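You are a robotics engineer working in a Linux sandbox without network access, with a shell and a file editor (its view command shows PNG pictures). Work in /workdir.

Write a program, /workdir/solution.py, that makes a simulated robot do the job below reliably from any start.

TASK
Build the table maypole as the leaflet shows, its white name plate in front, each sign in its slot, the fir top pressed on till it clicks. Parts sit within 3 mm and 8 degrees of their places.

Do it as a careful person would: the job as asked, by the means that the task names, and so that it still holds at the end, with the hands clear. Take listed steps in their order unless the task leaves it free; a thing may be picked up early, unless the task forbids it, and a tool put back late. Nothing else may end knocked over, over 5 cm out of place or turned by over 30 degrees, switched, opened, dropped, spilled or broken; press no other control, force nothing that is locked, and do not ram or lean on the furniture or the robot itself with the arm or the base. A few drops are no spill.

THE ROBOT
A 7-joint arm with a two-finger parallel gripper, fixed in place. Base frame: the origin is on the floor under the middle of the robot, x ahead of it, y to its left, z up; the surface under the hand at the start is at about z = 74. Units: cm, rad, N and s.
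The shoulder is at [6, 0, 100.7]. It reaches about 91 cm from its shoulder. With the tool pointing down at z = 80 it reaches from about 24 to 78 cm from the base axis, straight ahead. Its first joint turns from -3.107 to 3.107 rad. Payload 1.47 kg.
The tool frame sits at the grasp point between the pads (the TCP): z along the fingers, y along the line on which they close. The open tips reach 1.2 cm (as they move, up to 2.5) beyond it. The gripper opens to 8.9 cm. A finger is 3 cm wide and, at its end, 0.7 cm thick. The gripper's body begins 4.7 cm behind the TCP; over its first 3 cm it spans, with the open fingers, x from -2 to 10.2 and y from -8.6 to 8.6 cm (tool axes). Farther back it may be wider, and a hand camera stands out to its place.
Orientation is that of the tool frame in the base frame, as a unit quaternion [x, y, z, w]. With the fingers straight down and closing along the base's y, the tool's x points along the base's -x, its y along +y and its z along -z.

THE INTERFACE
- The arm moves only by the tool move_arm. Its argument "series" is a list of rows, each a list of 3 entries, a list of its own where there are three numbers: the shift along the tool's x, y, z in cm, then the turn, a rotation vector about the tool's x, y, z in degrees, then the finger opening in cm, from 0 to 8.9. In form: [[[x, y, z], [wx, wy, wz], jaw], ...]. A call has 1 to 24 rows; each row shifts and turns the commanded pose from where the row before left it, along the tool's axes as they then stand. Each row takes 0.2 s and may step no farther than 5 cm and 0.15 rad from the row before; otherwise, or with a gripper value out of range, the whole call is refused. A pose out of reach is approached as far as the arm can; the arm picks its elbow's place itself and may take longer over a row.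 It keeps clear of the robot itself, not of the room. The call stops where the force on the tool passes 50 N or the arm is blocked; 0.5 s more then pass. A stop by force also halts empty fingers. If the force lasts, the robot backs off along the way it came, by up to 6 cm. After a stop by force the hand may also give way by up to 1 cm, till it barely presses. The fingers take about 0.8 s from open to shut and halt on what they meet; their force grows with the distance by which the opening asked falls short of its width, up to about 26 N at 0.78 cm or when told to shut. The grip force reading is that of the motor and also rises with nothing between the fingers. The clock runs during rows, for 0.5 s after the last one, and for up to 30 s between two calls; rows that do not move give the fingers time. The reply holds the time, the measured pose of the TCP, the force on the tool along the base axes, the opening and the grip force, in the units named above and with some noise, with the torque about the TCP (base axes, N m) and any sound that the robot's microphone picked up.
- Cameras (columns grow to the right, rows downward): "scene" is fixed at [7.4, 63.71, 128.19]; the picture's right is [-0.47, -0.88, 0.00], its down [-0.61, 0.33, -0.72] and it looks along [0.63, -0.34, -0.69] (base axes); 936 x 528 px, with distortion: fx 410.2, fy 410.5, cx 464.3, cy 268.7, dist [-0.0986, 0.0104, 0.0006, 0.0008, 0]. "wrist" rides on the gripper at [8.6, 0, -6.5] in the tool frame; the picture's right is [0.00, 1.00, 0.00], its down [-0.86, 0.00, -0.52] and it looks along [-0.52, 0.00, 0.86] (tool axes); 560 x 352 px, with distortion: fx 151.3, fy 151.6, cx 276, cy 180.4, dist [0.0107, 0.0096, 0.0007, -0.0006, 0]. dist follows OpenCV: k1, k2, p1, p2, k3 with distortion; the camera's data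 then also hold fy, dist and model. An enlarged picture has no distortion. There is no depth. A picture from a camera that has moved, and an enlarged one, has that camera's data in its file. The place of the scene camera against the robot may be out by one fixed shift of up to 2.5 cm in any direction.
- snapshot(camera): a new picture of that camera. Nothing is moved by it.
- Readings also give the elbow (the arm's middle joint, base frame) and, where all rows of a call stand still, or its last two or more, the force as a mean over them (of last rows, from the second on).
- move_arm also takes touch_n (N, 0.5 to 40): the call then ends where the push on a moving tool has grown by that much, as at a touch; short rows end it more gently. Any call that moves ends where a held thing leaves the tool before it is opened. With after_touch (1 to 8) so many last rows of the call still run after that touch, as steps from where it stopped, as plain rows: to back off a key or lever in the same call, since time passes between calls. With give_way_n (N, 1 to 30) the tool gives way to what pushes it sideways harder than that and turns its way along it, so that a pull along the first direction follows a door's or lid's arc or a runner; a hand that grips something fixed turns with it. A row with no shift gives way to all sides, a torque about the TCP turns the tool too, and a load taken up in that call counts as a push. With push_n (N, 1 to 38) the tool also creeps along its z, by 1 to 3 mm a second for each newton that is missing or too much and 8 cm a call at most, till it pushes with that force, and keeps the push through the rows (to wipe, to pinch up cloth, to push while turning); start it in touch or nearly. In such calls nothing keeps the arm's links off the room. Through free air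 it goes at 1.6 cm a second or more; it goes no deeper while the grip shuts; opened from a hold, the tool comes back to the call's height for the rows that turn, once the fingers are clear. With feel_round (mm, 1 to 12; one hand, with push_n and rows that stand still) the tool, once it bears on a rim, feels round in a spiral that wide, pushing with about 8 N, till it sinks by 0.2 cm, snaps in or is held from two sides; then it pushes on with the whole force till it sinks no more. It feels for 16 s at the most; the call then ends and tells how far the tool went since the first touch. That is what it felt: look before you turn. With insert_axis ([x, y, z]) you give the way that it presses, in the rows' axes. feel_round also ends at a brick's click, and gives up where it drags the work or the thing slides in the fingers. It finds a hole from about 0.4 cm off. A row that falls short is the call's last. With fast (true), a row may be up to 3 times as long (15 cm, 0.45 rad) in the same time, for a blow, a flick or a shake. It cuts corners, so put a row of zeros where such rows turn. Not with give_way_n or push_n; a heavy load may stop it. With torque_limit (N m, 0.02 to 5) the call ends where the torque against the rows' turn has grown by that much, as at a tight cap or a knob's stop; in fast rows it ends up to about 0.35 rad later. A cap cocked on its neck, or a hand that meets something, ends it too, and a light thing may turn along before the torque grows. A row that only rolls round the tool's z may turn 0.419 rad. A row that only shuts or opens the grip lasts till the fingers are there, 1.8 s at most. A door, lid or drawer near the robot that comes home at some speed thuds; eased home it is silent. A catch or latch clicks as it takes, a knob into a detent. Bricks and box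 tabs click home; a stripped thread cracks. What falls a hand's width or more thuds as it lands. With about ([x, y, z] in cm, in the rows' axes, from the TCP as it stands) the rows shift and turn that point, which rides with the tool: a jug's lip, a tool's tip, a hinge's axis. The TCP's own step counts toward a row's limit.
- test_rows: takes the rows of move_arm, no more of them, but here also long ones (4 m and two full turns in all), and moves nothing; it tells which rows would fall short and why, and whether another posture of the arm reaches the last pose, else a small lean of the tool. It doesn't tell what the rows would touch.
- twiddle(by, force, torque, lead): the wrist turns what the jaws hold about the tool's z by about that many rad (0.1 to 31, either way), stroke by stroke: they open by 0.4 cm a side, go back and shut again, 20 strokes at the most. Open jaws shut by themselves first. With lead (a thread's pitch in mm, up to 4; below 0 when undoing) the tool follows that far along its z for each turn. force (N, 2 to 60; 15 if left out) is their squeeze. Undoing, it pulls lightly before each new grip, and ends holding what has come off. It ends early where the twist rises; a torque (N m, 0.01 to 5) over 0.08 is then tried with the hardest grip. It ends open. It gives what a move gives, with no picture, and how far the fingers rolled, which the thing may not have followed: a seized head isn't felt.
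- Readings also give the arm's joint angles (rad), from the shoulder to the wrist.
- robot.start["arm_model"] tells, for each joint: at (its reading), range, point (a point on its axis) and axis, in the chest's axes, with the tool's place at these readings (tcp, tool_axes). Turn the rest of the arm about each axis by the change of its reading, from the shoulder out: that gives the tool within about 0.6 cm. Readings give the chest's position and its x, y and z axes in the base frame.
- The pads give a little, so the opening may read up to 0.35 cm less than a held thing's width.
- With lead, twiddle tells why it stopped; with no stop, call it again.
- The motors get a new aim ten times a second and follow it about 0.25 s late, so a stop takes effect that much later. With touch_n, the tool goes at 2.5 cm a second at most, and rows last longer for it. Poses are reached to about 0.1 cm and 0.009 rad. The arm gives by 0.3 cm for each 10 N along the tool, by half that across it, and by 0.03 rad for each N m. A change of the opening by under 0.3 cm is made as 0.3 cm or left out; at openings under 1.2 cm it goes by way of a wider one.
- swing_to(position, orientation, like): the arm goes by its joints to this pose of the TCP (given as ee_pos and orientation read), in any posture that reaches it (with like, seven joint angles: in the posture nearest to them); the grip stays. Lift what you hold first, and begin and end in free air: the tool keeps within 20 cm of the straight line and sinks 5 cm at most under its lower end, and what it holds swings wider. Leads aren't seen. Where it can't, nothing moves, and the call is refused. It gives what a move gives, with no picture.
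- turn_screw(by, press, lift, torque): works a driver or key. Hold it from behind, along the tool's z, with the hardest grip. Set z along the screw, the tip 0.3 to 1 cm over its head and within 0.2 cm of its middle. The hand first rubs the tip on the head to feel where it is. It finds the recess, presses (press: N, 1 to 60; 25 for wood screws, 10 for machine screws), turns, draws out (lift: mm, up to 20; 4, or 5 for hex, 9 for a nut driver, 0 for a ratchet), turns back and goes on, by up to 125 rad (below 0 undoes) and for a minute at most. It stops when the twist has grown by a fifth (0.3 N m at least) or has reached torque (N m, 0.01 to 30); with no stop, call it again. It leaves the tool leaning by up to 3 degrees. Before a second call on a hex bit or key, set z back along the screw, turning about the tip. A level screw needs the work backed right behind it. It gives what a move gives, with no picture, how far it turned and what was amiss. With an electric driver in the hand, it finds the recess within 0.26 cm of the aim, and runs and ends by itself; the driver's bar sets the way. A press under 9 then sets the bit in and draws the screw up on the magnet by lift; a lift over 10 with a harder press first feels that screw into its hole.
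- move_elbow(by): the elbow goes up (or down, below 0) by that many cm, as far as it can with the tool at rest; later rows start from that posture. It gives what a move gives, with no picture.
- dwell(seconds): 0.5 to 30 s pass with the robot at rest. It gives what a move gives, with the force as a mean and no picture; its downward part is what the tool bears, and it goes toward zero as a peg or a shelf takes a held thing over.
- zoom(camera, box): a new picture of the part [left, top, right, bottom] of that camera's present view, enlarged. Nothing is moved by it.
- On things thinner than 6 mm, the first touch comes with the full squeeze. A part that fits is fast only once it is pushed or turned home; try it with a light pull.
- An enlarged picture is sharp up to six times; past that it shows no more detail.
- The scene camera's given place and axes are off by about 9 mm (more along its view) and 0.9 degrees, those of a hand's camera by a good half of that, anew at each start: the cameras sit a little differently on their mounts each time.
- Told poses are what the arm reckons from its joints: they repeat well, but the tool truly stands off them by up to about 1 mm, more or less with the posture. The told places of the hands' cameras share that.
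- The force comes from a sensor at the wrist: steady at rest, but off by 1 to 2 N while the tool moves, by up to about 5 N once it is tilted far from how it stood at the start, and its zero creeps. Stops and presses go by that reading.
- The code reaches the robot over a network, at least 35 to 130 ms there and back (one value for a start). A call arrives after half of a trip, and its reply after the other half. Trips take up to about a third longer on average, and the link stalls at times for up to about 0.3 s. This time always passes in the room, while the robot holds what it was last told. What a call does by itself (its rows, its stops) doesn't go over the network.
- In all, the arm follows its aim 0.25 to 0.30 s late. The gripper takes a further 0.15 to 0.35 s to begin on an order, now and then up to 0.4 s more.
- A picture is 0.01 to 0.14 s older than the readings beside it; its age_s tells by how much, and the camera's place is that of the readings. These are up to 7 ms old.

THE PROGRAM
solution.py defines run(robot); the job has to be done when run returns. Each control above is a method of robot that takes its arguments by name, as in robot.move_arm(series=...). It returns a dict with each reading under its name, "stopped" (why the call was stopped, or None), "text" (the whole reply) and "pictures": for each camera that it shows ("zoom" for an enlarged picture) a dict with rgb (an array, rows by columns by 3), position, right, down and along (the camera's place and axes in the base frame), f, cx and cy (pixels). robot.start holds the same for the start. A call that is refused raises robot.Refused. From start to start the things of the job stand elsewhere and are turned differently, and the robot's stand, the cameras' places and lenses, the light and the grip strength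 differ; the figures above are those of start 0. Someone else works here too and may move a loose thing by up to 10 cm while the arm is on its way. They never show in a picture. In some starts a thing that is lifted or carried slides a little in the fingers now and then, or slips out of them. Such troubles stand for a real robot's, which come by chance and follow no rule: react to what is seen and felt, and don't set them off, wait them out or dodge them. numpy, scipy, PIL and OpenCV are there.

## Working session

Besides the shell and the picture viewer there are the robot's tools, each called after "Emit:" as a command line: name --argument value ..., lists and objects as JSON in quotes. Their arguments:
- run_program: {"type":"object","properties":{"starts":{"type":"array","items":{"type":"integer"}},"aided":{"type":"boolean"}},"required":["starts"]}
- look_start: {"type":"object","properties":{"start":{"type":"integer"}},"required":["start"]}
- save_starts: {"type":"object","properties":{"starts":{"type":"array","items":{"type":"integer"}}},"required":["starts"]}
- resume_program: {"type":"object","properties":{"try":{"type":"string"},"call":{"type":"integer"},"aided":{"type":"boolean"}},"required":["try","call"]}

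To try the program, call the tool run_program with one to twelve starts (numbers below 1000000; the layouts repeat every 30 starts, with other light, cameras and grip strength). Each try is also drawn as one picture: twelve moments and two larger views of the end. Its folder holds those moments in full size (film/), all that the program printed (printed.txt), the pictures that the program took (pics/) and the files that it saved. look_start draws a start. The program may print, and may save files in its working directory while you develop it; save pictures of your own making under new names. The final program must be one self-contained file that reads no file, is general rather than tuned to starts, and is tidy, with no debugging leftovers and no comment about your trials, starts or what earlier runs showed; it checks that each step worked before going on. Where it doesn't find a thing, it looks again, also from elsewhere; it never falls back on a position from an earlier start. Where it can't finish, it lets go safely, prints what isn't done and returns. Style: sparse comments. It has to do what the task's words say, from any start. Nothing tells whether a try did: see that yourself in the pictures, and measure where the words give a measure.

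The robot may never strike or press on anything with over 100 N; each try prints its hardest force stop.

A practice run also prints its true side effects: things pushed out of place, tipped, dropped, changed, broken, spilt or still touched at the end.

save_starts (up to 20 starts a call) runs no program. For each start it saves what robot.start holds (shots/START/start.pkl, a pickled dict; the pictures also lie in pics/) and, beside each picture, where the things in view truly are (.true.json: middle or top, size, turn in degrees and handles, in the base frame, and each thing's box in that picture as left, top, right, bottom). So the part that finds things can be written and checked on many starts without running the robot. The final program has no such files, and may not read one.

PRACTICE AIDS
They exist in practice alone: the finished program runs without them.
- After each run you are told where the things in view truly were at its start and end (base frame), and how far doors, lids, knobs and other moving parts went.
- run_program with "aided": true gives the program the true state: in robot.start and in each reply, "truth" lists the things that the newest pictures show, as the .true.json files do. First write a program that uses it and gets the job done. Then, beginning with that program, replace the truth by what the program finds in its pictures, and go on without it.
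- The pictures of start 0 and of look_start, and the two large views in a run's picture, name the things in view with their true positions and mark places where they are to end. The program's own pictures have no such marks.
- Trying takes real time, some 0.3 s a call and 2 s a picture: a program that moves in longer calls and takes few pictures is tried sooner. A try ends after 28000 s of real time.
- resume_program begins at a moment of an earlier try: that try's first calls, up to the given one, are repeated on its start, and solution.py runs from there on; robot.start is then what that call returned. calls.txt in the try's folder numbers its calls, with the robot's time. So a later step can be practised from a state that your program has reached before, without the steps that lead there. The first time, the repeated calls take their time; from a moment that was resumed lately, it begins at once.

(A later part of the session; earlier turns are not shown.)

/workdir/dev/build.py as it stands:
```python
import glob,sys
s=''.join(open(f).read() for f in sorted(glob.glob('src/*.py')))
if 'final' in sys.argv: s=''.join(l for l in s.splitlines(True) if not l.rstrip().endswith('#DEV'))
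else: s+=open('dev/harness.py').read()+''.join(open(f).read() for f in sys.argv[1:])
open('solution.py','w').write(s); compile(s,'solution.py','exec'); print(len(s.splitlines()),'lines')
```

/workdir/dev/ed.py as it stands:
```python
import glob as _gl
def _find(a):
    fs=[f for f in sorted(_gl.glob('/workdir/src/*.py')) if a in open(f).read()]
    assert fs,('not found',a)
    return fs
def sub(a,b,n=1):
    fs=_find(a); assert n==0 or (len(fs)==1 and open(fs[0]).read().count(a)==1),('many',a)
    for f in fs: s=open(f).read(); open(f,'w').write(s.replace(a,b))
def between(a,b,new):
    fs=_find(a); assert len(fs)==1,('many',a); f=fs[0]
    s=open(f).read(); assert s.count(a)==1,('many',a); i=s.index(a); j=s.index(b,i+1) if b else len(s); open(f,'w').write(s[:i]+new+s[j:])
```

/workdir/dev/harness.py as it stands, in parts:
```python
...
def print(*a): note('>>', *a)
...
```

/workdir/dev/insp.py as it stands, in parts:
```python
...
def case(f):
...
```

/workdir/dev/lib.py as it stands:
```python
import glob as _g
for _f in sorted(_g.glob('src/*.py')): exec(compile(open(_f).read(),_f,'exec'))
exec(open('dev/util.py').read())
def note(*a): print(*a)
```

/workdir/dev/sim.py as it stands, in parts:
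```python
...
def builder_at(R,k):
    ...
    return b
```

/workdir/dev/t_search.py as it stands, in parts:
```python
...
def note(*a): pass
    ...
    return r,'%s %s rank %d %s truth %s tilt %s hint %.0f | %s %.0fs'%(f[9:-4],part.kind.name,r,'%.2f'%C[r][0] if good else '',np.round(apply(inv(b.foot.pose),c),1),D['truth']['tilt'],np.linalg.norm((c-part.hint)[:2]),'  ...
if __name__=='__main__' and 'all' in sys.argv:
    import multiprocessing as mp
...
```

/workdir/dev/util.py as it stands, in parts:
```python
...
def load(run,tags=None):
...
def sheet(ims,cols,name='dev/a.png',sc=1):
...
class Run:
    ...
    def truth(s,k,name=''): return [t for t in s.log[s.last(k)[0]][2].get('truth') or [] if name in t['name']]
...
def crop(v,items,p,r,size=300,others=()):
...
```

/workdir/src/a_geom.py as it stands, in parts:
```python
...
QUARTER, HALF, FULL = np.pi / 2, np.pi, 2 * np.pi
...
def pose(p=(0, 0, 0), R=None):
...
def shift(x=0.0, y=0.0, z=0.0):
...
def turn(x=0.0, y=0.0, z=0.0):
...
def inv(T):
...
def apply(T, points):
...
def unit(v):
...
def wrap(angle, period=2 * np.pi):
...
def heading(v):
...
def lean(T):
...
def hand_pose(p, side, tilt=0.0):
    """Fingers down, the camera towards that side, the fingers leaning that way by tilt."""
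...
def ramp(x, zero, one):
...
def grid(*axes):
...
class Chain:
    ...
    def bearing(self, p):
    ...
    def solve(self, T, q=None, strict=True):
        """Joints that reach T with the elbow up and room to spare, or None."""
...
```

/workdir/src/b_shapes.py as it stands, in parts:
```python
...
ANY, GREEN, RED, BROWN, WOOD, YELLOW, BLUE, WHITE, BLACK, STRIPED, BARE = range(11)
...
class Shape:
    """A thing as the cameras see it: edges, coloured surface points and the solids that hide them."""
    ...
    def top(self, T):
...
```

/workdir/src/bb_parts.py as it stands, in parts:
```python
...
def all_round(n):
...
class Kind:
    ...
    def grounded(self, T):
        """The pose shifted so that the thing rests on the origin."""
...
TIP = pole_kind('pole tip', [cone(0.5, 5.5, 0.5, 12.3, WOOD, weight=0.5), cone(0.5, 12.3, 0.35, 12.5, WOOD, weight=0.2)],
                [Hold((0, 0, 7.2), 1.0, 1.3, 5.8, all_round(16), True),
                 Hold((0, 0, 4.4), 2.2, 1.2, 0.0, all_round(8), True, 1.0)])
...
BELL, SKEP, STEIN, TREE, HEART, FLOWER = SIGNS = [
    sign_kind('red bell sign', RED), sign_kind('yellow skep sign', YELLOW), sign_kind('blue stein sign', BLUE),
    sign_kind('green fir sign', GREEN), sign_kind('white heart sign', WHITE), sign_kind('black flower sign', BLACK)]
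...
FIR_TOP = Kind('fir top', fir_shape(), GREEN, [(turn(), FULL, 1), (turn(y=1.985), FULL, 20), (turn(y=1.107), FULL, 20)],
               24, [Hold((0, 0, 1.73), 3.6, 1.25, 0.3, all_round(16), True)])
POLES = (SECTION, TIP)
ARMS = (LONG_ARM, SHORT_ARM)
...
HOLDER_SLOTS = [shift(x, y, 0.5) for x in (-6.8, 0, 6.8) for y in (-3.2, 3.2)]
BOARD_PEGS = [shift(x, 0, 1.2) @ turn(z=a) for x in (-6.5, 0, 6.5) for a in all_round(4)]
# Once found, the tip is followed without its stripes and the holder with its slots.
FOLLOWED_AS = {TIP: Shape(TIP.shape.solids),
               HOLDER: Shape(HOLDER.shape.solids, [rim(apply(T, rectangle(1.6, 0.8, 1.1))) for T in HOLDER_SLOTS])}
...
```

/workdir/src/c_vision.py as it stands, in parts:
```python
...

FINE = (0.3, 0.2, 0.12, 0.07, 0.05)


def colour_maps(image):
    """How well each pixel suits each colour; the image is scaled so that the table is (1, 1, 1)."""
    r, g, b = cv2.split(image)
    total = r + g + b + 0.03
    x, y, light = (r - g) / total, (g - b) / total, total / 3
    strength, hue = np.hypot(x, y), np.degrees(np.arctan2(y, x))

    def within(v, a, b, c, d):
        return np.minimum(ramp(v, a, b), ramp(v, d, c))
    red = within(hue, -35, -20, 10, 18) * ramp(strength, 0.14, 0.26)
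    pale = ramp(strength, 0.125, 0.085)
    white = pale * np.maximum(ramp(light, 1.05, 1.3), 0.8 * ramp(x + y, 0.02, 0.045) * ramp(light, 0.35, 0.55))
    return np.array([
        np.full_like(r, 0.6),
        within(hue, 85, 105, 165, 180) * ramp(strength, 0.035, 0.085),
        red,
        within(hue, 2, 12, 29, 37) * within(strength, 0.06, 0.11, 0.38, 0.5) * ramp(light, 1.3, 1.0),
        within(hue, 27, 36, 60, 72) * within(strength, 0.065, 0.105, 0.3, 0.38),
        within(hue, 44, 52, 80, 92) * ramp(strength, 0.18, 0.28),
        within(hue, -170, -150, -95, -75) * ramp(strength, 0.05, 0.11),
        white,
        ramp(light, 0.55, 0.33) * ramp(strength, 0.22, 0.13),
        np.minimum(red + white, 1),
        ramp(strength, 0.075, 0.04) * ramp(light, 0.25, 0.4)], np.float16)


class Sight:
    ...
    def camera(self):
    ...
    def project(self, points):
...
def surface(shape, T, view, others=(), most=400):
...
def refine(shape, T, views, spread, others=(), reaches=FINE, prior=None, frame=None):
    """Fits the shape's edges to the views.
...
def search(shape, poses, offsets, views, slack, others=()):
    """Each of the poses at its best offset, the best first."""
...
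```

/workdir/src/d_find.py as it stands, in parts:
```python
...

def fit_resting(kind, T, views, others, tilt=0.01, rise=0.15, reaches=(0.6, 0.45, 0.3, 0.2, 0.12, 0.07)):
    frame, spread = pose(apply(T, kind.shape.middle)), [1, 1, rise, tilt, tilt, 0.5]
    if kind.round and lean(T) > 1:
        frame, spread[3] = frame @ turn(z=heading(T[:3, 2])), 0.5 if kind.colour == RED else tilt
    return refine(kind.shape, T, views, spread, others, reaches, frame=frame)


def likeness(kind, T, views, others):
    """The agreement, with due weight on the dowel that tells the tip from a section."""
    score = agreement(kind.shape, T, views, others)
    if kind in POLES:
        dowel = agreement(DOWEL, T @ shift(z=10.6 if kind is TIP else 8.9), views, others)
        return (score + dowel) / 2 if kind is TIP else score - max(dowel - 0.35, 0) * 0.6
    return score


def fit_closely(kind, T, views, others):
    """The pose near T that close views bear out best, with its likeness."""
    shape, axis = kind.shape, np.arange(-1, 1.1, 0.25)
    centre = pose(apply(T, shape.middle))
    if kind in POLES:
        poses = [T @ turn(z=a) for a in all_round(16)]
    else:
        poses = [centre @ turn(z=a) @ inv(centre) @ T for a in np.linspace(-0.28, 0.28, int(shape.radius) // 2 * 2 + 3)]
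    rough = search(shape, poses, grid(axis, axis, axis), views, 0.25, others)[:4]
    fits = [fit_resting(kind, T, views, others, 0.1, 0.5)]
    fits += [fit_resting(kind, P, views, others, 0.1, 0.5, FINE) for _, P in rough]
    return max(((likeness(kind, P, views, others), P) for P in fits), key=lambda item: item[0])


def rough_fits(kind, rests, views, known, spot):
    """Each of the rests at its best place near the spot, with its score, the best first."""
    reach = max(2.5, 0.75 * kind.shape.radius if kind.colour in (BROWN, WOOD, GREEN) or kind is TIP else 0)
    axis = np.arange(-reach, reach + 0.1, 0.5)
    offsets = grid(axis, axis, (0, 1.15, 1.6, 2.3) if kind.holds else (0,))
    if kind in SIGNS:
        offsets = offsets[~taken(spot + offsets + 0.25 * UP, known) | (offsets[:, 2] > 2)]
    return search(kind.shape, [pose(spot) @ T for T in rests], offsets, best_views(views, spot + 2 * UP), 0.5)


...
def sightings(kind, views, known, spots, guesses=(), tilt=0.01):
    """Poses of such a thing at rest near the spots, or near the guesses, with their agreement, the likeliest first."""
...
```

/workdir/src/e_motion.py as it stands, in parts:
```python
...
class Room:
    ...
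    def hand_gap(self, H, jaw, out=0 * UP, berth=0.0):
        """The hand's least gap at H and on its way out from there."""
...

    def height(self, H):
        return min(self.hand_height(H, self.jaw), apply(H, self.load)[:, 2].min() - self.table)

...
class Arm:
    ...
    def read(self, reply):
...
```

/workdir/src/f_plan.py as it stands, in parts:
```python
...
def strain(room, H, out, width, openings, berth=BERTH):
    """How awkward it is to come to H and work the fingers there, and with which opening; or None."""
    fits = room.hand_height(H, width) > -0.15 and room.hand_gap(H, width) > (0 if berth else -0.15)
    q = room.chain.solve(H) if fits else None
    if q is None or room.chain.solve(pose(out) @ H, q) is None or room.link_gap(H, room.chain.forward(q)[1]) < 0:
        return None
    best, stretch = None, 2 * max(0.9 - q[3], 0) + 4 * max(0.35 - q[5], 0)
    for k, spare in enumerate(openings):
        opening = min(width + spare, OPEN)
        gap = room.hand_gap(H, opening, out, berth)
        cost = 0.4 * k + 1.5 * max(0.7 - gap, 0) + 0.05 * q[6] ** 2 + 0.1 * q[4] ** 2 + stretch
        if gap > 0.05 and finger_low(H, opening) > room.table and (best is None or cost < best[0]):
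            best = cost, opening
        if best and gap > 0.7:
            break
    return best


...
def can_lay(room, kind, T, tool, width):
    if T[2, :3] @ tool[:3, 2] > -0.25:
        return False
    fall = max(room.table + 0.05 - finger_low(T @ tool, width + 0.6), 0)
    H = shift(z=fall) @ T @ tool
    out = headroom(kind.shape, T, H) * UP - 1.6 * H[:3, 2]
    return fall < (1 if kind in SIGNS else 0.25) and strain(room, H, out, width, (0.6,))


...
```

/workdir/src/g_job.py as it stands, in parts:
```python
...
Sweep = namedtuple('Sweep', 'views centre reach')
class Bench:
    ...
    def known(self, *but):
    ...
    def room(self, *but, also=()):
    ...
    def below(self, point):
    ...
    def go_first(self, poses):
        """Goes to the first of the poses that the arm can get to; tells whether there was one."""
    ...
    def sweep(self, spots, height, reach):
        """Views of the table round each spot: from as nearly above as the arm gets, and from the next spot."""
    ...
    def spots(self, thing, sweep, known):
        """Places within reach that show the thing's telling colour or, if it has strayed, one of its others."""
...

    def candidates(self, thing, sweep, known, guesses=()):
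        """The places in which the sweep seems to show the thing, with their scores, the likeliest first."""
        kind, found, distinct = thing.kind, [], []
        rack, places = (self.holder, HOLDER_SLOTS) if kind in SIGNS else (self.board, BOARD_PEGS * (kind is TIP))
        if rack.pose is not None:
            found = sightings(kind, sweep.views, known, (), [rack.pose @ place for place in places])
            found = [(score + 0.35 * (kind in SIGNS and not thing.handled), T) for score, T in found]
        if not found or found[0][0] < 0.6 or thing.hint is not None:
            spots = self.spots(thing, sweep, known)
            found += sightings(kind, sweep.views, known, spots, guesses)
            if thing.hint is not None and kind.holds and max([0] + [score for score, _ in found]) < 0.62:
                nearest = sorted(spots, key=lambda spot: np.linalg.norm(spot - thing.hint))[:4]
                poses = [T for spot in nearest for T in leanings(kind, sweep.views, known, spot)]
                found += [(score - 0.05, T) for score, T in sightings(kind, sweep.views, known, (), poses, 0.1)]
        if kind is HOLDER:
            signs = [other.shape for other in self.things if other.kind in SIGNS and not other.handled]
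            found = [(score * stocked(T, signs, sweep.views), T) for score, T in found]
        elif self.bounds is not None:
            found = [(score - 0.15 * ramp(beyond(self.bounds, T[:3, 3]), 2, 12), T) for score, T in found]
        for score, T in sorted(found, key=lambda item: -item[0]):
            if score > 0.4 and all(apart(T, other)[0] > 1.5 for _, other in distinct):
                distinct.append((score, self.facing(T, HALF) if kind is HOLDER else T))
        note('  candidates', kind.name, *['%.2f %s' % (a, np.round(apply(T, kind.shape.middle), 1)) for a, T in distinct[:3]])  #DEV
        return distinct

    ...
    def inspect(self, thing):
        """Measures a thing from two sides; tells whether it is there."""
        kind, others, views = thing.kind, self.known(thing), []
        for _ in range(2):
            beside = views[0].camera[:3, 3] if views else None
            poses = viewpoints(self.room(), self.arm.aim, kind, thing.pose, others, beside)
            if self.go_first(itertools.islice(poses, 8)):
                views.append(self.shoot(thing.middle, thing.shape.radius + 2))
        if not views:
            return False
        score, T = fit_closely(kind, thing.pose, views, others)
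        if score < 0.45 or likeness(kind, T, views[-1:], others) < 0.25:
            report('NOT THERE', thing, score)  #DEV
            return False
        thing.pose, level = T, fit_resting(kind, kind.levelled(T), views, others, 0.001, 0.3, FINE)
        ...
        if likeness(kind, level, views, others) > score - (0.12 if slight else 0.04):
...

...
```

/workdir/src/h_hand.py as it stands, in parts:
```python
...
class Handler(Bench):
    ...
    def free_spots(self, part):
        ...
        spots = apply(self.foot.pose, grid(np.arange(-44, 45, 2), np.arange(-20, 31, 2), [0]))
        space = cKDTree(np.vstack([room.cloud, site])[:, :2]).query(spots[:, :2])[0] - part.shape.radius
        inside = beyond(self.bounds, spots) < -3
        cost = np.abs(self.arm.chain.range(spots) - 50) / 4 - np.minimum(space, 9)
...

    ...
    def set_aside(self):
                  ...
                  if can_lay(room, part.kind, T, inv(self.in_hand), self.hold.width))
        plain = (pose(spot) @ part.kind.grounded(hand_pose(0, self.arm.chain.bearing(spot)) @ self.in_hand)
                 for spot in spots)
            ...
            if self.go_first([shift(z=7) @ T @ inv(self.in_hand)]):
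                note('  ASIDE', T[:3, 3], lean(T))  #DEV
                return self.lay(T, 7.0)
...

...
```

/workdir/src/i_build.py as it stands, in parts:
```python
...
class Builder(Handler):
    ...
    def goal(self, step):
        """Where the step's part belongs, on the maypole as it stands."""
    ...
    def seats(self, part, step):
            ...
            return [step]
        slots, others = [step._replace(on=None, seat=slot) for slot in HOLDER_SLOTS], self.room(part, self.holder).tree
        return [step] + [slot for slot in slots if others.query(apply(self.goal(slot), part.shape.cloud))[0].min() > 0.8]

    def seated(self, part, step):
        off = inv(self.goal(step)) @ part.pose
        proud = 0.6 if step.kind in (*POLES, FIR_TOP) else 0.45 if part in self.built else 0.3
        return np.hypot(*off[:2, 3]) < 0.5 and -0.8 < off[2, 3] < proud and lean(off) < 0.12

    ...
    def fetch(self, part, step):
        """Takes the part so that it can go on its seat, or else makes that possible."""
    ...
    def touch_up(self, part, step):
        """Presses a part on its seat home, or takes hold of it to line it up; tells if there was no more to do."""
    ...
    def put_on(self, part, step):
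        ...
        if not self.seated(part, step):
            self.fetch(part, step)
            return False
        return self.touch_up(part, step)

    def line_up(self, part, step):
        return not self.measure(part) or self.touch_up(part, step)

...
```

```bash
cd /workdir && cp -r src dev/src_031 && python3 - <<'E'
exec(open('dev/ed.py').read())
sub('''        if not views:
            return False
        score, T = fit_closely(kind, thing.pose, views, others)
''','''        return bool(views) and self.appraise(thing, views)

    def appraise(self, thing, views):
        """Takes the thing's pose from close views, if they show it."""
        kind, others = thing.kind, self.known(thing)
        score, T = fit_closely(kind, thing.pose, views, others)
''')
E
cat > dev/t_insp.py <<'E'
# usage: t_insp.py TAG [pattern] [stride]
exec(open('dev/insp.py').read())
from multiprocessing import Pool
import time
def delta(*a): return ''
LAST={}
def report(tag,thing,score,*a): LAST['s']=score
def one(f):
    b,part,V,t=case(f); t0=time.time(); P0=part.pose
    ok=b.appraise(part,V)
    T=part.pose
    return os.path.basename(f),dict(ok=ok,score=LAST['s'],T=T,P0=P0,mid=part.middle,truth=t,kind=part.kind.name,dt=time.time()-t0,foot=b.foot.pose)
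if __name__=='__main__':
    fs=sorted(glob.glob('dev/insp/%s*'%(sys.argv[2] if len(sys.argv)>2 else '')))[::int(sys.argv[3]) if len(sys.argv)>3 else 1]
    with Pool(2) as p: R=dict(p.map(one,fs,4))
    pickle.dump(R,open('dev/res_%s.pkl'%sys.argv[1],'wb'))
E
cat > dev/r_insp.py <<'E'
exec(open('dev/lib.py').read())
np.set_printoptions(precision=2,suppress=True,linewidth=200)
def errs(r):
    T,t=r['T'],r['truth']; e=r['mid']-t['centre']; e[2]-=r['foot'][2,3]-74
    per=90 if 'pole' in r['kind'] or 'wreath' in r['kind'] else 180
    y=wrap(np.degrees(heading(T[:3,0]))-t['yaw'],per) if t['tilt']<10 and 'fir top' not in r['kind'] else 0
    return np.hypot(*e[:2]),abs(e[2]),abs(y),abs(np.degrees(lean(T))-t['tilt'])
if __name__=='__main__':
  Rs=[pickle.load(open('dev/res_%s.pkl'%a,'rb')) for a in sys.argv[1:]]
  keys=set.intersection(*[set(R) for R in Rs])
  for kind in sorted({Rs[0][k]['kind'] for k in keys}):
    for a,R in zip(sys.argv[1:],Rs):
        L=[R[k] for k in keys if R[k]['kind']==kind]; E=np.array([errs(r) for r in L if r['ok']]); S=np.array([r['score'] for r in L])
        print(kind[:15].ljust(15),a.ljust(4),len(L),'no',sum(not r['ok'] for r in L),'sc',np.percentile(S,[1,10,50]),'xy',np.percentile(E[:,0],[50,95]),'z',np.percentile(E[:,1],[50,90,98]),'yaw',np.percentile(E[:,2],[50,90,98]).round(1),'tilt',np.percentile(E[:,3],[90,98]).round(1),'%.1fs'%np.mean([r['dt'] for r in L]))
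E
time python3 dev/t_insp.py base; python3 dev/r_insp.py base
```

```text
black flower si base 114 no 0 sc [0.56 0.62 0.69] xy [0.06 0.17] z [0.02 0.06 0.19] yaw [0.2 1.  1.9] tilt [0.  0.3] 0.4s
blue stein sign base 92 no 0 sc [0.67 0.71 0.78] xy [0.07 0.13] z [0.02 0.06 0.09] yaw [0.4 0.8 1.1] tilt [0. 1.] 0.3s
fir top         base 68 no 0 sc [0.64 0.65 0.72] xy [0.07 0.15] z [0.09 0.14 0.14] yaw [0. 0. 0.] tilt [0.7 1.7] 0.6s
green fir sign  base 98 no 0 sc [0.6 0.7 0.8] xy [0.07 0.14] z [0.03 0.08 0.11] yaw [0.4 0.7 0.9] tilt [0.  0.4] 0.3s
large wreath    base 55 no 0 sc [0.62 0.63 0.67] xy [0.07 0.14] z [0.01 0.06 0.1 ] yaw [0.3 0.6 0.7] tilt [0. 0.] 0.7s
long cross arm  base 110 no 0 sc [0.68 0.76 0.82] xy [0.07 0.15] z [0.04 0.11 0.2 ] yaw [0.4 0.8 0.9] tilt [  0.1 180. ] 0.7s
pole section    base 114 no 0 sc [0.53 0.63 0.71] xy [0.07 0.15] z [0.05 0.11 0.17] yaw [ 1.3  5.6 11.1] tilt [0. 0.] 0.6s
pole tip        base 62 no 0 sc [0.55 0.67 0.79] xy [0.08 0.16] z [0.01 0.1  0.28] yaw [ 0.6  9.2 19.8] tilt [0.1 1.3] 0.7s
red bell sign   base 94 no 0 sc [0.64 0.69 0.77] xy [0.07 0.16] z [0.02 0.05 0.12] yaw [0.3 0.8 1.4] tilt [0. 0.] 0.4s
short cross arm base 98 no 0 sc [0.78 0.81 0.89] xy [0.07 0.15] z [0.02 0.06 0.09] yaw [0.3 0.7 1. ] tilt [  0.1 180. ] 0.6s
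small wreath    base 56 no 0 sc [0.56 0.6  0.66] xy [0.07 0.15] z [0.01 0.05 0.09] yaw [0.3 0.6 0.9] tilt [0.  3.8] 0.6s
white heart sig base 107 no 0 sc [0.49 0.62 0.76] xy [0.07 0.16] z [0.02 0.09 0.15] yaw [0.3 0.8 3.5] tilt [0.  0.8] 0.4s
yellow skep sig base 102 no 0 sc [0.61 0.67 0.79] xy [0.07 0.14] z [0.03 0.08 0.21] yaw [0.5 1.1 5.8] tilt [0. 0.] 0.4s
real	5m28.220s
user	10m29.070s
sys	0m17.079s
```

```bash
cd /workdir && python3 - <<'E'
exec(open('dev/ed.py').read())
between('def fit_closely(','def rough_fits(','''def reconcile(shape, T, views, others):
    """Shifts the views till they agree on the shape's place, as the hand stands a little off its told poses."""
    middle, planes, moves = apply(T, shape.middle), [], []
    for view in views:
        ray = unit(view.camera[:3, 3] - middle)
        frame = pose(middle) @ turn(z=heading(ray)) @ turn(y=np.arccos(ray[2]))
        moves.append((refine(shape, T, [view], [0.03, 0.03, 0, 0, 0, 0], others, frame=frame) - T)[:3, 3])
        planes.append(np.eye(3) - np.outer(ray, ray))
    common = np.linalg.solve(sum(planes) + 0.01 * np.eye(3), sum(moves))
    for view, plane, move in zip(views, planes, moves):
        view.hand = pose(np.clip(plane @ common - move, -0.1, 0.1)) @ view.hand
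    return pose(common) @ T


def fit_closely(kind, T, views, others):
    """The pose near T that close views bear out best, with its likeness."""
    shape, axis = kind.shape, np.arange(-1, 1.1, 0.25)
    centre = pose(apply(T, shape.middle))

    def best(poses, reaches=FINE):
        fits = [fit_resting(kind, P, views, others, 0.1, 0.5, reaches) for P in poses]
        return max(((likeness(kind, P, views, others), P) for P in fits), key=lambda item: item[0])
    if kind in POLES:
        poses = [T @ turn(z=a) for a in all_round(16)]
    else:
        poses = [centre @ turn(z=a) @ inv(centre) @ T for a in np.linspace(-0.28, 0.28, int(shape.radius) // 2 * 2 + 3)]
    rough = [P for _, P in search(shape, poses, grid(axis, axis, axis), views, 0.25, others)[:4]]
    rolled = [T @ pose(shape.middle) @ turn(x=a) @ pose(-shape.middle) for a in all_round(4 if kind in ARMS else 1)]
    _, T = max(best(rough), best(rolled, COARSE), key=lambda item: item[0])
    T = reconcile(shape, T, views, others)
    return best(T @ turn(z=a) for a in ((0, 0.15, -0.15) if kind in POLES else (0,)))


''')
sub("FINE = (0.3, 0.2, 0.12, 0.07, 0.05)\n","FINE, COARSE = (0.3, 0.2, 0.12, 0.07, 0.05), (0.6, 0.45, 0.3, 0.2, 0.12, 0.07)\n")
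sub("rise=0.15, reaches=(0.6, 0.45, 0.3, 0.2, 0.12, 0.07)):","rise=0.15, reaches=COARSE):")
E
time python3 dev/t_insp.py rec pole; python3 dev/r_insp.py base rec
```

```text
pole section    base 114 no 0 sc [0.53 0.63 0.71] xy [0.07 0.15] z [0.05 0.11 0.17] yaw [ 1.3  5.6 11.1] tilt [0. 0.] 0.6s
pole section    rec  114 no 0 sc [0.65 0.7  0.78] xy [0.06 0.12] z [0.05 0.09 0.12] yaw [0.8 2.3 3.1] tilt [0. 0.] 0.8s
pole tip        base 62 no 0 sc [0.55 0.67 0.79] xy [0.08 0.16] z [0.01 0.1  0.28] yaw [ 0.6  9.2 19.8] tilt [0.1 1.3] 0.7s
pole tip        rec  62 no 0 sc [0.61 0.75 0.83] xy [0.07 0.16] z [0.01 0.09 0.23] yaw [ 0.5  7.  25.8] tilt [0.  0.9] 0.9s
real	1m17.831s
user	2m29.649s
sys	0m1.966s
```

```bash
cd /workdir && python3 - <<'E'
exec(open('dev/ed.py').read())
sub("_, T = max(best(rough), best(rolled, COARSE), key=lambda item: item[0])","_, T = max(best(rough), best([T] + [P for P in rolled[1:] if lean(P) < 2], COARSE), key=lambda item: item[0])")
sub("red = within(hue, -35, -20, 10, 18) * ramp(strength, 0.14, 0.26)","red = within(hue, -35, -20, 10, 18) * ramp(strength, 0.14, 0.26)")
E
python3 - <<'E'
__name__='x'
exec(open('dev/r_insp.py').read())
R=pickle.load(open('dev/res_rec.pkl','rb'))
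for k,r in R.items():
    e=errs(r)
    if e[2]>4 or e[1]>.15: print(k,np.array(e),r['truth']['centre'],r['truth']['tilt'],round(r['score'],2))
E
cat > dev/t_red.py <<'E'
exec(open('dev/insp.py').read())
np.set_printoptions(precision=2,suppress=True,linewidth=200)
import collections
D=collections.defaultdict(list)
for pat,col in (('pole-',RED),('red-bell',RED),('long-cross',BROWN),('fir-top',BROWN)):
  for f in sorted(glob.glob('dev/insp/%s*'%pat)):
    b,part,V,t=case(f); T=RES[os.path.basename(f)]['T']
    for v in V:
        p,c,_=surface(part.kind.shape,T,v,b.known(part)); p=p[c==col]
        if len(p)<5: continue
        u,w=np.round(v.project(apply(T,p))).astype(int).T; r,g,bl=v.image[w,u].T; tot=r+g+bl+.03
        x,y=(r-g)/tot,(g-bl)/tot
        D[f.split('_start')[1].split('_')[0],pat].append([np.median(np.degrees(np.arctan2(y,x))),np.median(np.hypot(x,y))])
for s in sorted({k[0] for k in D},key=int):
    print(s.ljust(3),*['%s %s-%s'%(p[:4],np.min(D[s,p],0).round(2) if D[s,p] else '',np.max(D[s,p],0).round(2) if D[s,p] else '') for p in ('pole-','red-bell','long-cross')])
E
sed -i '2i RES=pickle.load(open("dev/res_base.pkl","rb"))' dev/t_red.py; python3 dev/t_red.py | sed 's/  */ /g'
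```

```text
pole-section_030_start54_147.pkl [0.06 0.   4.16 0.03] [41.0, 35.3, 80.6] 0 0.73
pole-section_031_start38_148.pkl [0.15 0.17 4.21 0.02] [49.0, 26.0, 80.6] 0 0.61
pole-tip_026_start22_490.pkl [ 0.11  0.18 28.3   0.01] [33.1, 74.7, 81.4] 0 0.77
pole-tip_028_start40_751.pkl [0.08 0.01 6.32 0.02] [36.4, 60.6, 81.4] 0 0.78
pole-tip_028_start40_815.pkl [0.06 0.08 5.45 0.03] [41.1, 35.3, 96.0] 0 0.8
pole-tip_029_start60_644.pkl [ 0.03  0.07 12.01  0.02] [41.1, 42.4, 96.0] 0 0.8
pole-tip_029_start66_620.pkl [0.07 0.   7.09 0.02] [49.0, 36.0, 96.0] 0 0.8
pole-tip_030_start31_811.pkl [0.02 0.07 4.74 0.02] [34.1, 35.4, 96.0] 0 0.89
pole-tip_030_start54_629.pkl [ 0.19  0.25 31.76  0.03] [41.0, 35.4, 96.0] 0 0.77
pole-tip_030_start54_825.pkl [0.06 0.03 4.13 0.01] [41.0, 35.4, 96.0] 0 0.84
pole-tip_030_start62_593.pkl [0.04 0.07 4.83 0.02] [41.0, 42.6, 96.0] 0 0.83
pole-tip_030_start62_766.pkl [0.02 0.08 7.27 1.07] [41.0, 42.6, 96.0] 0 0.73
pole-tip_030_start66_605.pkl [ 0.03  0.02 17.    0.01] [49.1, 36.0, 96.0] 0 0.78
pole-tip_031_start35_758.pkl [0.05 0.04 4.48 0.02] [30.4, 46.0, 96.0] 0 0.82
pole-tip_031_start42_811.pkl [14.57 22.    0.   76.  ] [34.0, 36.8, 97.1] 14 0.46
pole-tip_031_start43_1139.pkl [ 0.08  0.03 10.81  0.01] [37.5, 53.0, 96.0] 0 0.77
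5 pole [2.53 0.16]-[25.46 0.46] red- [2.5 0.34]-[6.67 0.49] long [20.9 0.19]-[23.16 0.24]
11 pole [1.43 0.2 ]-[21.37 0.37] red- [2.16 0.4 ]-[5.21 0.47] long [19.83 0.18]-[21.72 0.21]
22 pole [2.72 0.09]-[43.4 0.43] red- [5.66 0.39]-[9.28 0.49] long [21.11 0.18]-[23.01 0.21]
26 pole [3.21 0.23]-[24.37 0.58] red- [1.63 0.4 ]-[6.4 0.63] long [19.58 0.24]-[24.32 0.28]
27 pole [1.63 0.2 ]-[21.71 0.41] red- [2.48 0.41]-[6.9 0.47] long [18.83 0.19]-[23.06 0.21]
31 pole [2.31 0.08]-[34.87 0.38] red- [3.04 0.42]-[10.19 0.5 ] long [20.54 0.19]-[25.44 0.28]
33 pole [2.42 0.18]-[27.22 0.39] red- [3.18 0.4 ]-[9.45 0.46] long [21.13 0.18]-[26.05 0.22]
35 pole [2.98 0.18]-[28.1 0.42] red- [2.84 0.42]-[9.42 0.48] long [18.93 0.17]-[24.89 0.24]
37 pole [1.9 0.23]-[25.29 0.41] red- [2.66 0.35]-[9.48 0.48] long [20.74 0.2 ]-[25.47 0.23]
38 pole [3.25 0.09]-[57.89 0.36] red- - long [19.35 0.17]-[22.46 0.23]
39 pole [-1.35 0.19]-[27.83 0.41] red- [2.85 0.41]-[8.5 0.49] long [21.55 0.17]-[25.55 0.26]
40 pole [2.41 0.2 ]-[30.86 0.45] red- [1.81 0.26]-[11.82 0.51] long [18.45 0.15]-[25.28 0.23]
42 pole [-60.27 0. ]-[29.9 0.42] red- [2.72 0.43]-[7.56 0.5 ] long [20.44 0.19]-[25.92 0.23]
43 pole [2.41 0.16]-[29.71 0.45] red- [3.3 0.44]-[9.31 0.49] long [21.3 0.19]-[25.98 0.23]
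52 pole [2.85 0.2 ]-[23.76 0.49] red- [3.12 0.38]-[13.22 0.48] long [20.92 0.16]-[24.82 0.23]
54 pole [2.29 0.06]-[50.19 0.41] red- [2.94 0.41]-[9.01 0.47] long [21.17 0.19]-[25.91 0.22]
57 pole [3.35 0.18]-[27.48 0.41] red- [3.32 0.39]-[11.22 0.47] long [22.16 0.19]-[26.18 0.22]
60 pole [3.19 0.19]-[32.97 0.43] red- [2.83 0.38]-[11.81 0.49] long [19.38 0.17]-[24.83 0.23]
62 pole [1.52 0.12]-[27.37 0.36] red- [2.56 0.41]-[7.75 0.47] long [20.79 0.18]-[25.09 0.23]
64 pole [0.66 0.21]-[26.01 0.4 ] red- [2.44 0.38]-[10.09 0.49] long [20.74 0.17]-[25.4 0.23]
66 pole [0.16 0.17]-[25.67 0.33] red- [2.26 0.41]-[11.11 0.46] long [18.03 0.15]-[27.81 0.25]
78 pole [2.54 0.21]-[25.06 0.4 ] red- [2.86 0.41]-[8.11 0.46] long [19.42 0.18]-[25.7 0.21]
```

```bash
cd /workdir && cat dev/util.py | sed -n 1,80p | grep -n -A14 "def draw\|def crop\|def sheet" | head -60
```

```text
21:def draw(v,items,sc=1,others=()):
22-    im=cv2.resize(np.ascontiguousarray(np.clip(v.image*140,0,255).astype(np.uint8)[:,:,::-1]),None,fx=sc,fy=sc,interpolation=cv2.INTER_CUBIC)
23-    for s,T in items:
24-        for p in outline(s,T,v,others)[1]:
25-            cv2.circle(im,tuple(np.round(((p+0.5)*sc-0.5)*16).astype(int)),10,(255,255,0),-1,cv2.LINE_AA,4)
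26-    return im
27:def sheet(ims,cols,name='dev/a.png',sc=1):
28-    h=max(i.shape[0] for i in ims);w=max(i.shape[1] for i in ims);rows=(len(ims)+cols-1)//cols
29-    M=np.zeros((rows*h,cols*w,3),np.uint8)
30-    for k,i in enumerate(ims): M[k//cols*h:k//cols*h+i.shape[0],k%cols*w:k%cols*w+i.shape[1]]=i
31-    cv2.imwrite(name,cv2.resize(M,None,fx=sc,fy=sc,interpolation=cv2.INTER_AREA))
32-def true_pose(t):
33-    return pose(t['centre'])@turn(z=np.radians(t['yaw']))@shift(z=-t['size'][2]/2)
34-class Run:
35-    def __init__(s,run):
36-        s.log=pickle.load(open(f'runs/{run}/log.pkl','rb'))
37-        s.zooms=[k for k,l in enumerate(s.log) if l[0]=='zoom']
38-        fs=sorted(glob.glob(f'runs/{run}/pics/*_zoom.png'),key=lambda f:int(f.split('/')[-1].split('_')[0]))
39-        s.files=dict(zip(s.zooms,fs)); s.notes=open(f'runs/{run}/notes.txt').read().splitlines()
40-    def last(s,k,n=1): return [z for z in s.zooms if z<=k][-n:]
41-    def state(s,k): return s.log[s.last(k)[0]][3]
--
57:def crop(v,items,p,r,size=300,others=()):
58-    c=v.project(p); h=r*v.scale(p); sc=size/(2*h)
59-    im=draw(v,items,sc,others); M=np.float32([[1,0,size/2-(c[0]+.5)*sc],[0,1,size/2-(c[1]+.5)*sc]])
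60-    return cv2.warpAffine(im,M,(size,size))
```

```bash
cd /workdir && cat > dev/v_insp.py <<'E'
exec(open('dev/insp.py').read())
def delta(*a): return ''
ims=[]
for n in sys.argv[1:]:
    b,part,V,t=case(glob.glob('dev/insp/*%s*'%n)[0]); ok=b.appraise(part,V); print(n,ok,part.middle.round(2),t['centre'],t['tilt'],[round(likeness(part.kind,part.pose,[v],b.known(part)),2) for v in V])
    for v in V: ims.append(crop(v,[(part.kind.shape,part.pose)],part.middle,part.shape.radius+.5,330,b.known(part)))
sheet(ims,4)
E
python3 dev/v_insp.py 031_start38_148 030_start54_629 026_start22_490 031_start42_811
```

```text
031_start38_148 True [48.86 26.03 80.8 ] [49.0, 26.0, 80.6] 0 [np.float64(0.42), np.float64(0.78)]
030_start54_629 True [41.19 35.41 95.76] [41.0, 35.4, 96.0] 0 [np.float64(0.71), np.float64(0.6)]
026_start22_490 True [33.01 74.76 81.26] [33.1, 74.7, 81.4] 0 [np.float64(0.73), np.float64(0.76)]
031_start42_811 True [43.87 26.08 75.18] [34.0, 36.8, 97.1] 14 [np.float64(0.05), np.float64(0.07)]
```

View /workdir/dev/a.png

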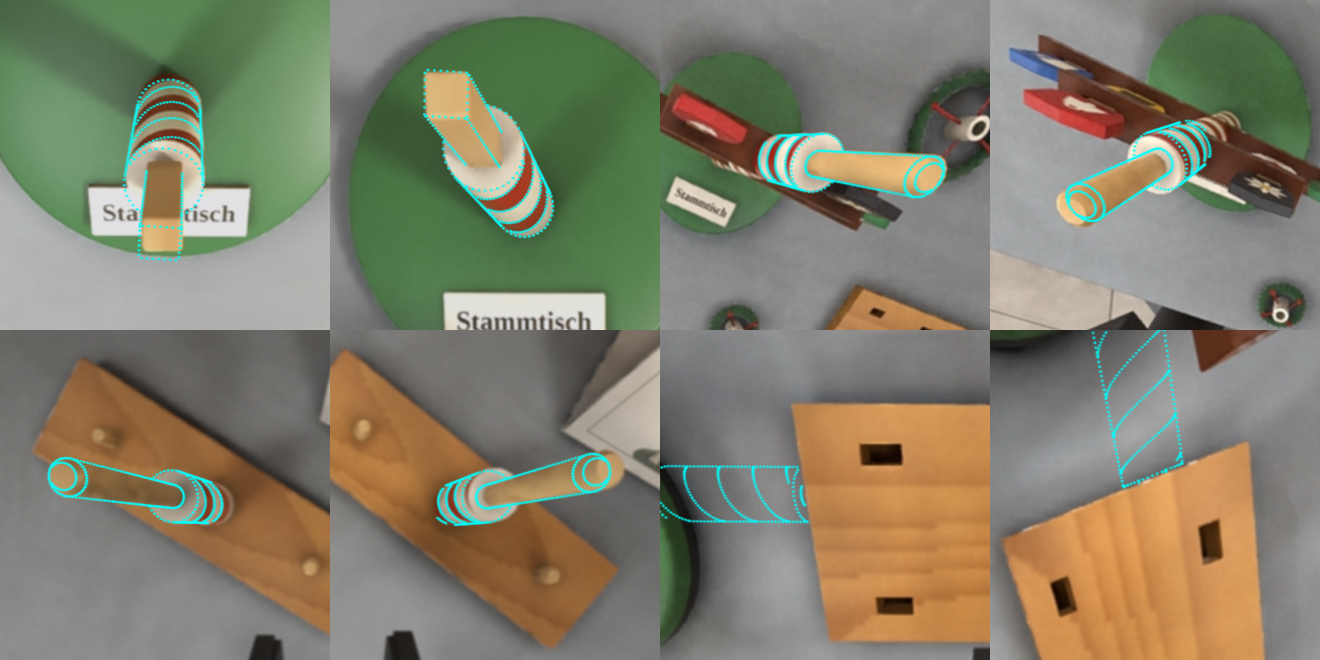

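```bash
cd /workdir && python3 - <<'E'
exec(open('dev/ed.py').read())
sub("return (score + dowel) / 2 if kind is TIP else","return min((score + dowel) / 2, score + 0.1) if kind is TIP else")
sub("[0.03, 0.03, 0, 0, 0, 0], others, frame=frame)","[0.1, 0.1, 0, 0, 0, 0], others, COARSE, frame=frame)")
between('def fit_closely(','def rough_fits(','''def fit_closely(kind, T, views, others):
    """The pose near T that close views bear out best, with its likeness."""
    shape, axis = kind.shape, np.arange(-1, 1.1, 0.25)
    centre = pose(apply(T, shape.middle))

    def best(poses, reaches=FINE):
        fits = [fit_resting(kind, P, views, others, 0.1, 0.5, reaches) for P in poses]
        return max(((likeness(kind, P, views, others), P) for P in fits), key=lambda item: item[0])

    def likeliest(poses, offsets, slack):
        return best(P for _, P in search(shape, poses, offsets, views, slack, others)[:4])
    if kind in POLES:
        poses = [T @ turn(z=a) for a in all_round(16)]
    else:
        poses = [centre @ turn(z=a) @ inv(centre) @ T for a in np.linspace(-0.28, 0.28, int(shape.radius) // 2 * 2 + 3)]
    rolled = [T @ pose(shape.middle) @ turn(x=a) @ pose(-shape.middle) for a in (QUARTER, -QUARTER) * (kind in ARMS)]
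    fits = likeliest(poses, grid(axis, axis, axis), 0.25), best([T] + [P for P in rolled if lean(P) < 2], COARSE)
    T = reconcile(PLAIN.get(kind, shape), max(fits, key=lambda item: item[0])[1], views, others)
    return likeliest([T @ turn(z=a) for a in all_round(32 if kind in POLES else 1)], np.zeros((1, 3)), 0.1)


''')
sub('''# Once found, the tip is followed without its stripes and the holder with its slots.
FOLLOWED_AS = {TIP: Shape(TIP.shape.solids),''','''PLAIN = {kind: Shape(kind.shape.solids) for kind in POLES}
# Once found, the tip is followed without its stripes and the holder with its slots.
FOLLOWED_AS = {TIP: PLAIN[TIP],''')
E
time python3 dev/t_insp.py rec2 pole; python3 dev/r_insp.py rec rec2;  python3 dev/v_insp.py 031_start38_148 030_start54_629 026_start22_490 031_start42_811
```

```text
pole section    rec  114 no 0 sc [0.65 0.7  0.78] xy [0.06 0.12] z [0.05 0.09 0.12] yaw [0.8 2.3 3.1] tilt [0. 0.] 0.8s
pole section    rec2 114 no 0 sc [0.66 0.7  0.79] xy [0.06 0.12] z [0.05 0.09 0.11] yaw [0.7 1.9 2.9] tilt [0. 0.] 1.1s
pole tip        rec  62 no 0 sc [0.61 0.75 0.83] xy [0.07 0.16] z [0.01 0.09 0.23] yaw [ 0.5  7.  25.8] tilt [0.  0.9] 0.9s
pole tip        rec2 62 no 1 sc [0.59 0.77 0.83] xy [0.07 0.15] z [0.01 0.09 0.1 ] yaw [ 0.4  5.4 13.5] tilt [0.  0.4] 1.4s
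031_start38_148 True [48.96 26.04 80.55] [49.0, 26.0, 80.6] 0 [np.float64(0.63), np.float64(0.77)]
030_start54_629 True [41.   35.44 96.09] [41.0, 35.4, 96.0] 0 [np.float64(0.71), np.float64(0.85)]
026_start22_490 True [33.18 74.71 81.44] [33.1, 74.7, 81.4] 0 [np.float64(0.73), np.float64(0.79)]
031_start42_811 False [43.94 25.98 75.91] [34.0, 36.8, 97.1] 14 [np.float64(0.34), np.float64(0.29)]
real	1m53.387s
user	3m36.579s
sys	0m3.690s
```

```bash
cd /workdir && python3 - <<'E'
exec(open('dev/ed.py').read())
sub("proud = 0.6 if step.kind in (*POLES, FIR_TOP) else 0.45 if part in self.built else 0.3",
    "proud = 0.6 if step.kind is FIR_TOP else 0.45 if part in self.built or step.kind in POLES else 0.3")
sub('''            self.fetch(part, step)
            return False
        return self.touch_up(part, step)
''','''            self.fetch(part, step)
            return False
        if part.kind in POLES:
            part.pose[2, 3] = self.goal(step)[2, 3]
        return self.touch_up(part, step)
''')
sub("room.hand_gap(H, width) > (0 if berth else -0.15)","room.hand_gap(H, width) > (0 if berth else -0.25)")
sub("query(spots[:, :2])[0] - part.shape.radius\n","query(spots[:, :2])[0] - min(part.shape.radius, 5)\n")
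sub('''    if T[2, :3] @ tool[:3, 2] > -0.25:
        return False
    fall''','''    if T[2, :3] @ tool[:3, 2] > -0.25 or room.space(kind.shape, T) < 1:
        return False
    fall''')
sub('''    def height(self, H):
''','''    def space(self, shape, T):
        return self.tree.query(apply(T, shape.cloud), distance_upper_bound=4.0)[0].min()

    def height(self, H):
''')
between('''        plain = (pose(spot)''','''                note('  ASIDE''','''        plain = (pose(spot) @ part.kind.grounded(hand_pose(0, self.arm.chain.bearing(spot) + side) @ self.in_hand)
                 for side in (0, 0.8, -0.8, 1.6) for spot in spots)
        for T in itertools.chain(itertools.islice(proper, 5), plain):
            if room.space(part.shape, T) > 1 and self.go_first([shift(z=7) @ T @ inv(self.in_hand)]):
''')
between('''        slots, others = [step._replace(on=None''','''    def seated(''','''        slots, room = [step._replace(on=None, seat=slot) for slot in HOLDER_SLOTS], self.room(part, self.holder)
        return [step] + [slot for slot in slots if room.space(part.shape, self.goal(slot)) > 0.8]

''')
sub('''            found += sightings(kind, sweep.views, known, spots, guesses)
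            if thing.hint is not None and kind.holds and max([0] + [score for score, _ in found]) < 0.62:
''','''            found += sightings(kind, sweep.views, known, spots, guesses)
            if thing.hint is not None and kind.holds and max([0] + [score for score, _ in found]) < 0.62:
                found += sightings(kind, sweep.views, known, self.ledges() * (kind in SIGNS))
''')
sub('''    def candidates(self''','''    def ledges(self):
        """Places on the mounted cross arms, where a fallen sign may have come to lie."""
        return [apply(part.pose, (x, 0, part.shape.top(pose()))) for part in self.built if part.kind in ARMS
                for x in (-10, -6.5, -3, 3, 6.5, 10) if abs(x) < part.shape.radius]

    def candidates(self''')
E
cat dev/t_search.py | head -50; ls dev/data | head; ls runs/031_start37/pics | wc -l; grep -n "candidates blue\|Lost\|Stopped" runs/031_start37/notes.txt | head
```

```text
import os; os.environ['OMP_NUM_THREADS']=os.environ['OPENBLAS_NUM_THREADS']='1'
exec(open('dev/sim.py').read())
def note(*a): pass
cv2.setNumThreads(1)
RS={}
def setup(f):
    D=pickle.load(open(f,'rb'))
    if D['run'] not in RS: RS.clear(); RS[D['run']]=Run(D['run'])
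    R=RS[D['run']]; st=R.state(D['k']); b=builder_at(R,D['k']); V=[]
    for p,png in D['pics']:
        pic=dict(p,rgb=cv2.imdecode(np.frombuffer(png,np.uint8),1)[:,:,::-1].copy())
        V.append(View(pic,told(pic)@inv(st['told']),st['mount'],st['tc'],st['width']))
    part=b.things[D['i']]; part.hint=np.array(D['hint']); part.handled=True
    return D,b,part,Sweep(V,np.array(D['centre']),24)
def one(f):
    D,b,part,sw=setup(f); t=time.time()
    C=b.candidates(part,sw,b.known()); c=np.array(D['truth']['centre'])
    d=[np.linalg.norm(apply(T,part.shape.middle)-c) for _,T in C]
    good=[k for k,x in enumerate(d) if x<(1.6 if part.kind is TIP else 1.0) and abs((np.degrees(lean(C[k][1]))-D['truth']['tilt']+90)%180-90)<25]
    r=good[0] if good else -1
    return r,'%s %s rank %d %s truth %s tilt %s hint %.0f | %s %.0fs'%(f[9:-4],part.kind.name,r,'%.2f'%C[r][0] if good else '',np.round(apply(inv(b.foot.pose),c),1),D['truth']['tilt'],np.linalg.norm((c-part.hint)[:2]),' '.join('%.2f@%.1f/%.0f'%(a,x,np.degrees(lean(T))) for (a,T),x in list(zip(C,d))[:3]),time.time()-t),(C[r][0] if good else 0)
if __name__=='__main__' and 'all' in sys.argv:
    import multiprocessing as mp
    with mp.Pool(2) as P: out=P.map(one,sorted(glob.glob('dev/data/*.pkl')),chunksize=8)
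    for r,s,a in out:
        if r!=0 or a<0.5: print(s)
    print(len(out),'first',sum(r==0 for r,_,_ in out),'missed',sum(r<0 for r,_,_ in out))
026_start11_178.pkl
026_start11_215.pkl
026_start11_258.pkl
026_start11_298.pkl
026_start11_333.pkl
026_start11_366.pkl
026_start11_411.pkl
026_start11_449.pkl
026_start11_485.pkl
026_start11_525.pkl
684
8:[52 58s]   candidates blue stein sign 1.09 [59.3 27.5 77. ]
103:[359 532s]   candidates blue stein sign 0.59 [35.1 48.2 80.1]
105:[389 582s]   candidates blue stein sign
106:[414 625s]   candidates blue stein sign
107:[414 625s] >> Stopped with sign the blue stein sign is nowhere to be seen
```

```bash
cd /workdir && sed -n 42,56p dev/util.py; sed -n 100,104p runs/031_start37/notes.txt | cut -c1-220; cat > /tmp/t.py <<'E'
exec(open('dev/sim.py').read())
R=Run('031_start37'); k=359; b=builder_at(R,k); zs=[z for z in R.zooms if 340<z<=k]; print(zs)
V=[R.view(z) for z in zs[-6:]]
part=next(t for t in b.things if t.kind is STEIN); tr=R.truth(k,'stein')[0]; print(tr)
part.hint=np.array(tr['centre'])+(0,0,8); part.pose=None; part.handled=True
C=b.candidates(part,Sweep(V,b.below(part.hint),24),b.known())
E
python3 /tmp/t.py
```

```text
    def truth(s,k,name=''): return [t for t in s.log[s.last(k)[0]][2].get('truth') or [] if name in t['name']]
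    def things(s,k):
        K={x.name:x for x in globals().values() if isinstance(x,Kind)}
        return [(K[n],T) for n,T in s.state(k)['things']]
    def known(s,k,*but): return [(K.shape,T) for i,(K,T) in enumerate(s.things(k)) if T is not None and i not in but and i!=s.state(k)['held']]
    def view(s,k):
        k=s.last(k)[0]; st=s.state(k); pic=dict(s.log[k][2]['pictures']['zoom'],rgb=cv2.imread(s.files[k])[:,:,::-1].copy())
        v=View(pic,told(pic)@inv(st['told']),st['mount'],st['tc'],st['width']); v.rgb=pic['rgb']; return v
    def views(s,k,n): return [s.view(z) for z in s.last(k,n)]
    def calls(s,pat):
        import re
        return [int(l[1:].split()[0]) for l in s.notes if re.search(pat,l)]
def delta(frame, A, B):
    D = inv(frame) @ B @ inv(A) @ frame
    return '(%.2f %.2f %.2f|%.1f %.1f %.1f)' % (*D[:3, 3], *np.degrees(rotvec(D[:3, :3])))
[342 513s]   in hand blue stein sign 0.73 [59.44 27.36 81.06] lean 0 yaw -77.4 err [ 0.04 -0.04 -0.04] yaw -77.0 tilt 0  [0.73 0.69] (0.00 -0.04 0.00|0.0 -0.0 0.2)
[349 524s] INJECT drop blue stein sign [-9.  0. 16.] [(array([-8.2, -0.7,  9.4]), 90)]
[349 524s] >> Trying again: the arm was stopped on its way
[359 532s]   candidates blue stein sign 0.59 [35.1 48.2 80.1]
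[364 562s]   NOT THERE blue stein sign 0.18 [35.09 48.15 80.06] lean 16 yaw -32.5 err [ 0.39  0.45 -3.34] yaw -31.0 tilt 90
[342, 345, 352, 353, 355, 356, 358, 359]
{'name': 'blue stein sign', 'centre': [34.7, 47.7, 83.4], 'size': [3.4, 0.6, 5.0], 'yaw': -31.0, 'tilt': 90, 'foot_top_z': [83.1, 83.7]}
  candidates blue stein sign 0.83 [34.8 47.7 83.4] 0.54 [35.5 47.9 83.4] 0.41 [35.5 47.7 83.3]
```

```bash
cd /workdir && timeout 570 python3 dev/t_insp.py new '[b-oq-z]'; python3 dev/r_insp.py base new; python3 dev/build.py
```

```text
black flower si base 114 no 0 sc [0.56 0.62 0.69] xy [0.06 0.17] z [0.02 0.06 0.19] yaw [0.2 1.  1.9] tilt [0.  0.3] 0.4s
black flower si new  114 no 0 sc [0.64 0.69 0.76] xy [0.06 0.15] z [0.02 0.06 0.21] yaw [0.2 0.8 1.3] tilt [0.  0.1] 0.6s
blue stein sign base 92 no 0 sc [0.67 0.71 0.78] xy [0.07 0.13] z [0.02 0.06 0.09] yaw [0.4 0.8 1.1] tilt [0. 1.] 0.3s
blue stein sign new  92 no 0 sc [0.77 0.82 0.88] xy [0.06 0.11] z [0.02 0.06 0.09] yaw [0.4 0.8 1. ] tilt [0. 1.] 0.5s
fir top         base 68 no 0 sc [0.64 0.65 0.72] xy [0.07 0.15] z [0.09 0.14 0.14] yaw [0. 0. 0.] tilt [0.7 1.7] 0.6s
fir top         new  68 no 0 sc [0.71 0.72 0.79] xy [0.07 0.16] z [0.09 0.14 0.14] yaw [0. 0. 0.] tilt [0.7 1.7] 0.9s
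green fir sign  base 98 no 0 sc [0.6 0.7 0.8] xy [0.07 0.14] z [0.03 0.08 0.11] yaw [0.4 0.7 0.9] tilt [0.  0.4] 0.3s
green fir sign  new  98 no 0 sc [0.64 0.82 0.87] xy [0.06 0.12] z [0.02 0.08 0.12] yaw [0.3 0.7 0.9] tilt [0.  0.4] 0.5s
large wreath    base 55 no 0 sc [0.62 0.63 0.67] xy [0.07 0.14] z [0.01 0.06 0.1 ] yaw [0.3 0.6 0.7] tilt [0. 0.] 0.7s
large wreath    new  55 no 0 sc [0.68 0.72 0.75] xy [0.06 0.12] z [0.01 0.06 0.08] yaw [0.2 0.7 0.8] tilt [0. 0.] 1.1s
long cross arm  base 110 no 0 sc [0.68 0.76 0.82] xy [0.07 0.15] z [0.04 0.11 0.2 ] yaw [0.4 0.8 0.9] tilt [  0.1 180. ] 0.7s
long cross arm  new  110 no 0 sc [0.68 0.78 0.83] xy [0.08 0.3 ] z [0.03 0.62 0.75] yaw [0.4 0.8 0.9] tilt [109.9 180. ] 1.2s
red bell sign   base 94 no 0 sc [0.64 0.69 0.77] xy [0.07 0.16] z [0.02 0.05 0.12] yaw [0.3 0.8 1.4] tilt [0. 0.] 0.4s
red bell sign   new  94 no 0 sc [0.73 0.78 0.84] xy [0.06 0.15] z [0.02 0.05 0.12] yaw [0.3 0.7 1. ] tilt [0. 0.] 0.5s
short cross arm base 98 no 0 sc [0.78 0.81 0.89] xy [0.07 0.15] z [0.02 0.06 0.09] yaw [0.3 0.7 1. ] tilt [  0.1 180. ] 0.6s
short cross arm new  98 no 0 sc [0.79 0.82 0.91] xy [0.07 0.13] z [0.01 0.06 0.09] yaw [0.3 0.7 1. ] tilt [  0.1 180. ] 0.9s
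small wreath    base 56 no 0 sc [0.56 0.6  0.66] xy [0.07 0.15] z [0.01 0.05 0.09] yaw [0.3 0.6 0.9] tilt [0.  3.8] 0.6s
small wreath    new  56 no 0 sc [0.65 0.7  0.75] xy [0.06 0.11] z [0.01 0.04 0.1 ] yaw [0.3 0.7 1. ] tilt [0.  2.7] 0.9s
white heart sig base 107 no 0 sc [0.49 0.62 0.76] xy [0.07 0.16] z [0.02 0.09 0.15] yaw [0.3 0.8 3.5] tilt [0.  0.8] 0.4s
white heart sig new  107 no 0 sc [0.5  0.73 0.84] xy [0.07 0.13] z [0.02 0.07 0.15] yaw [0.4 0.8 1.8] tilt [0.  0.6] 0.6s
yellow skep sig base 102 no 0 sc [0.61 0.67 0.79] xy [0.07 0.14] z [0.03 0.08 0.21] yaw [0.5 1.1 5.8] tilt [0. 0.] 0.4s
yellow skep sig new  102 no 0 sc [0.7  0.79 0.87] xy [0.06 0.13] z [0.02 0.07 0.21] yaw [0.5 1.  3. ] tilt [0. 0.] 0.6s
2244 lines
```

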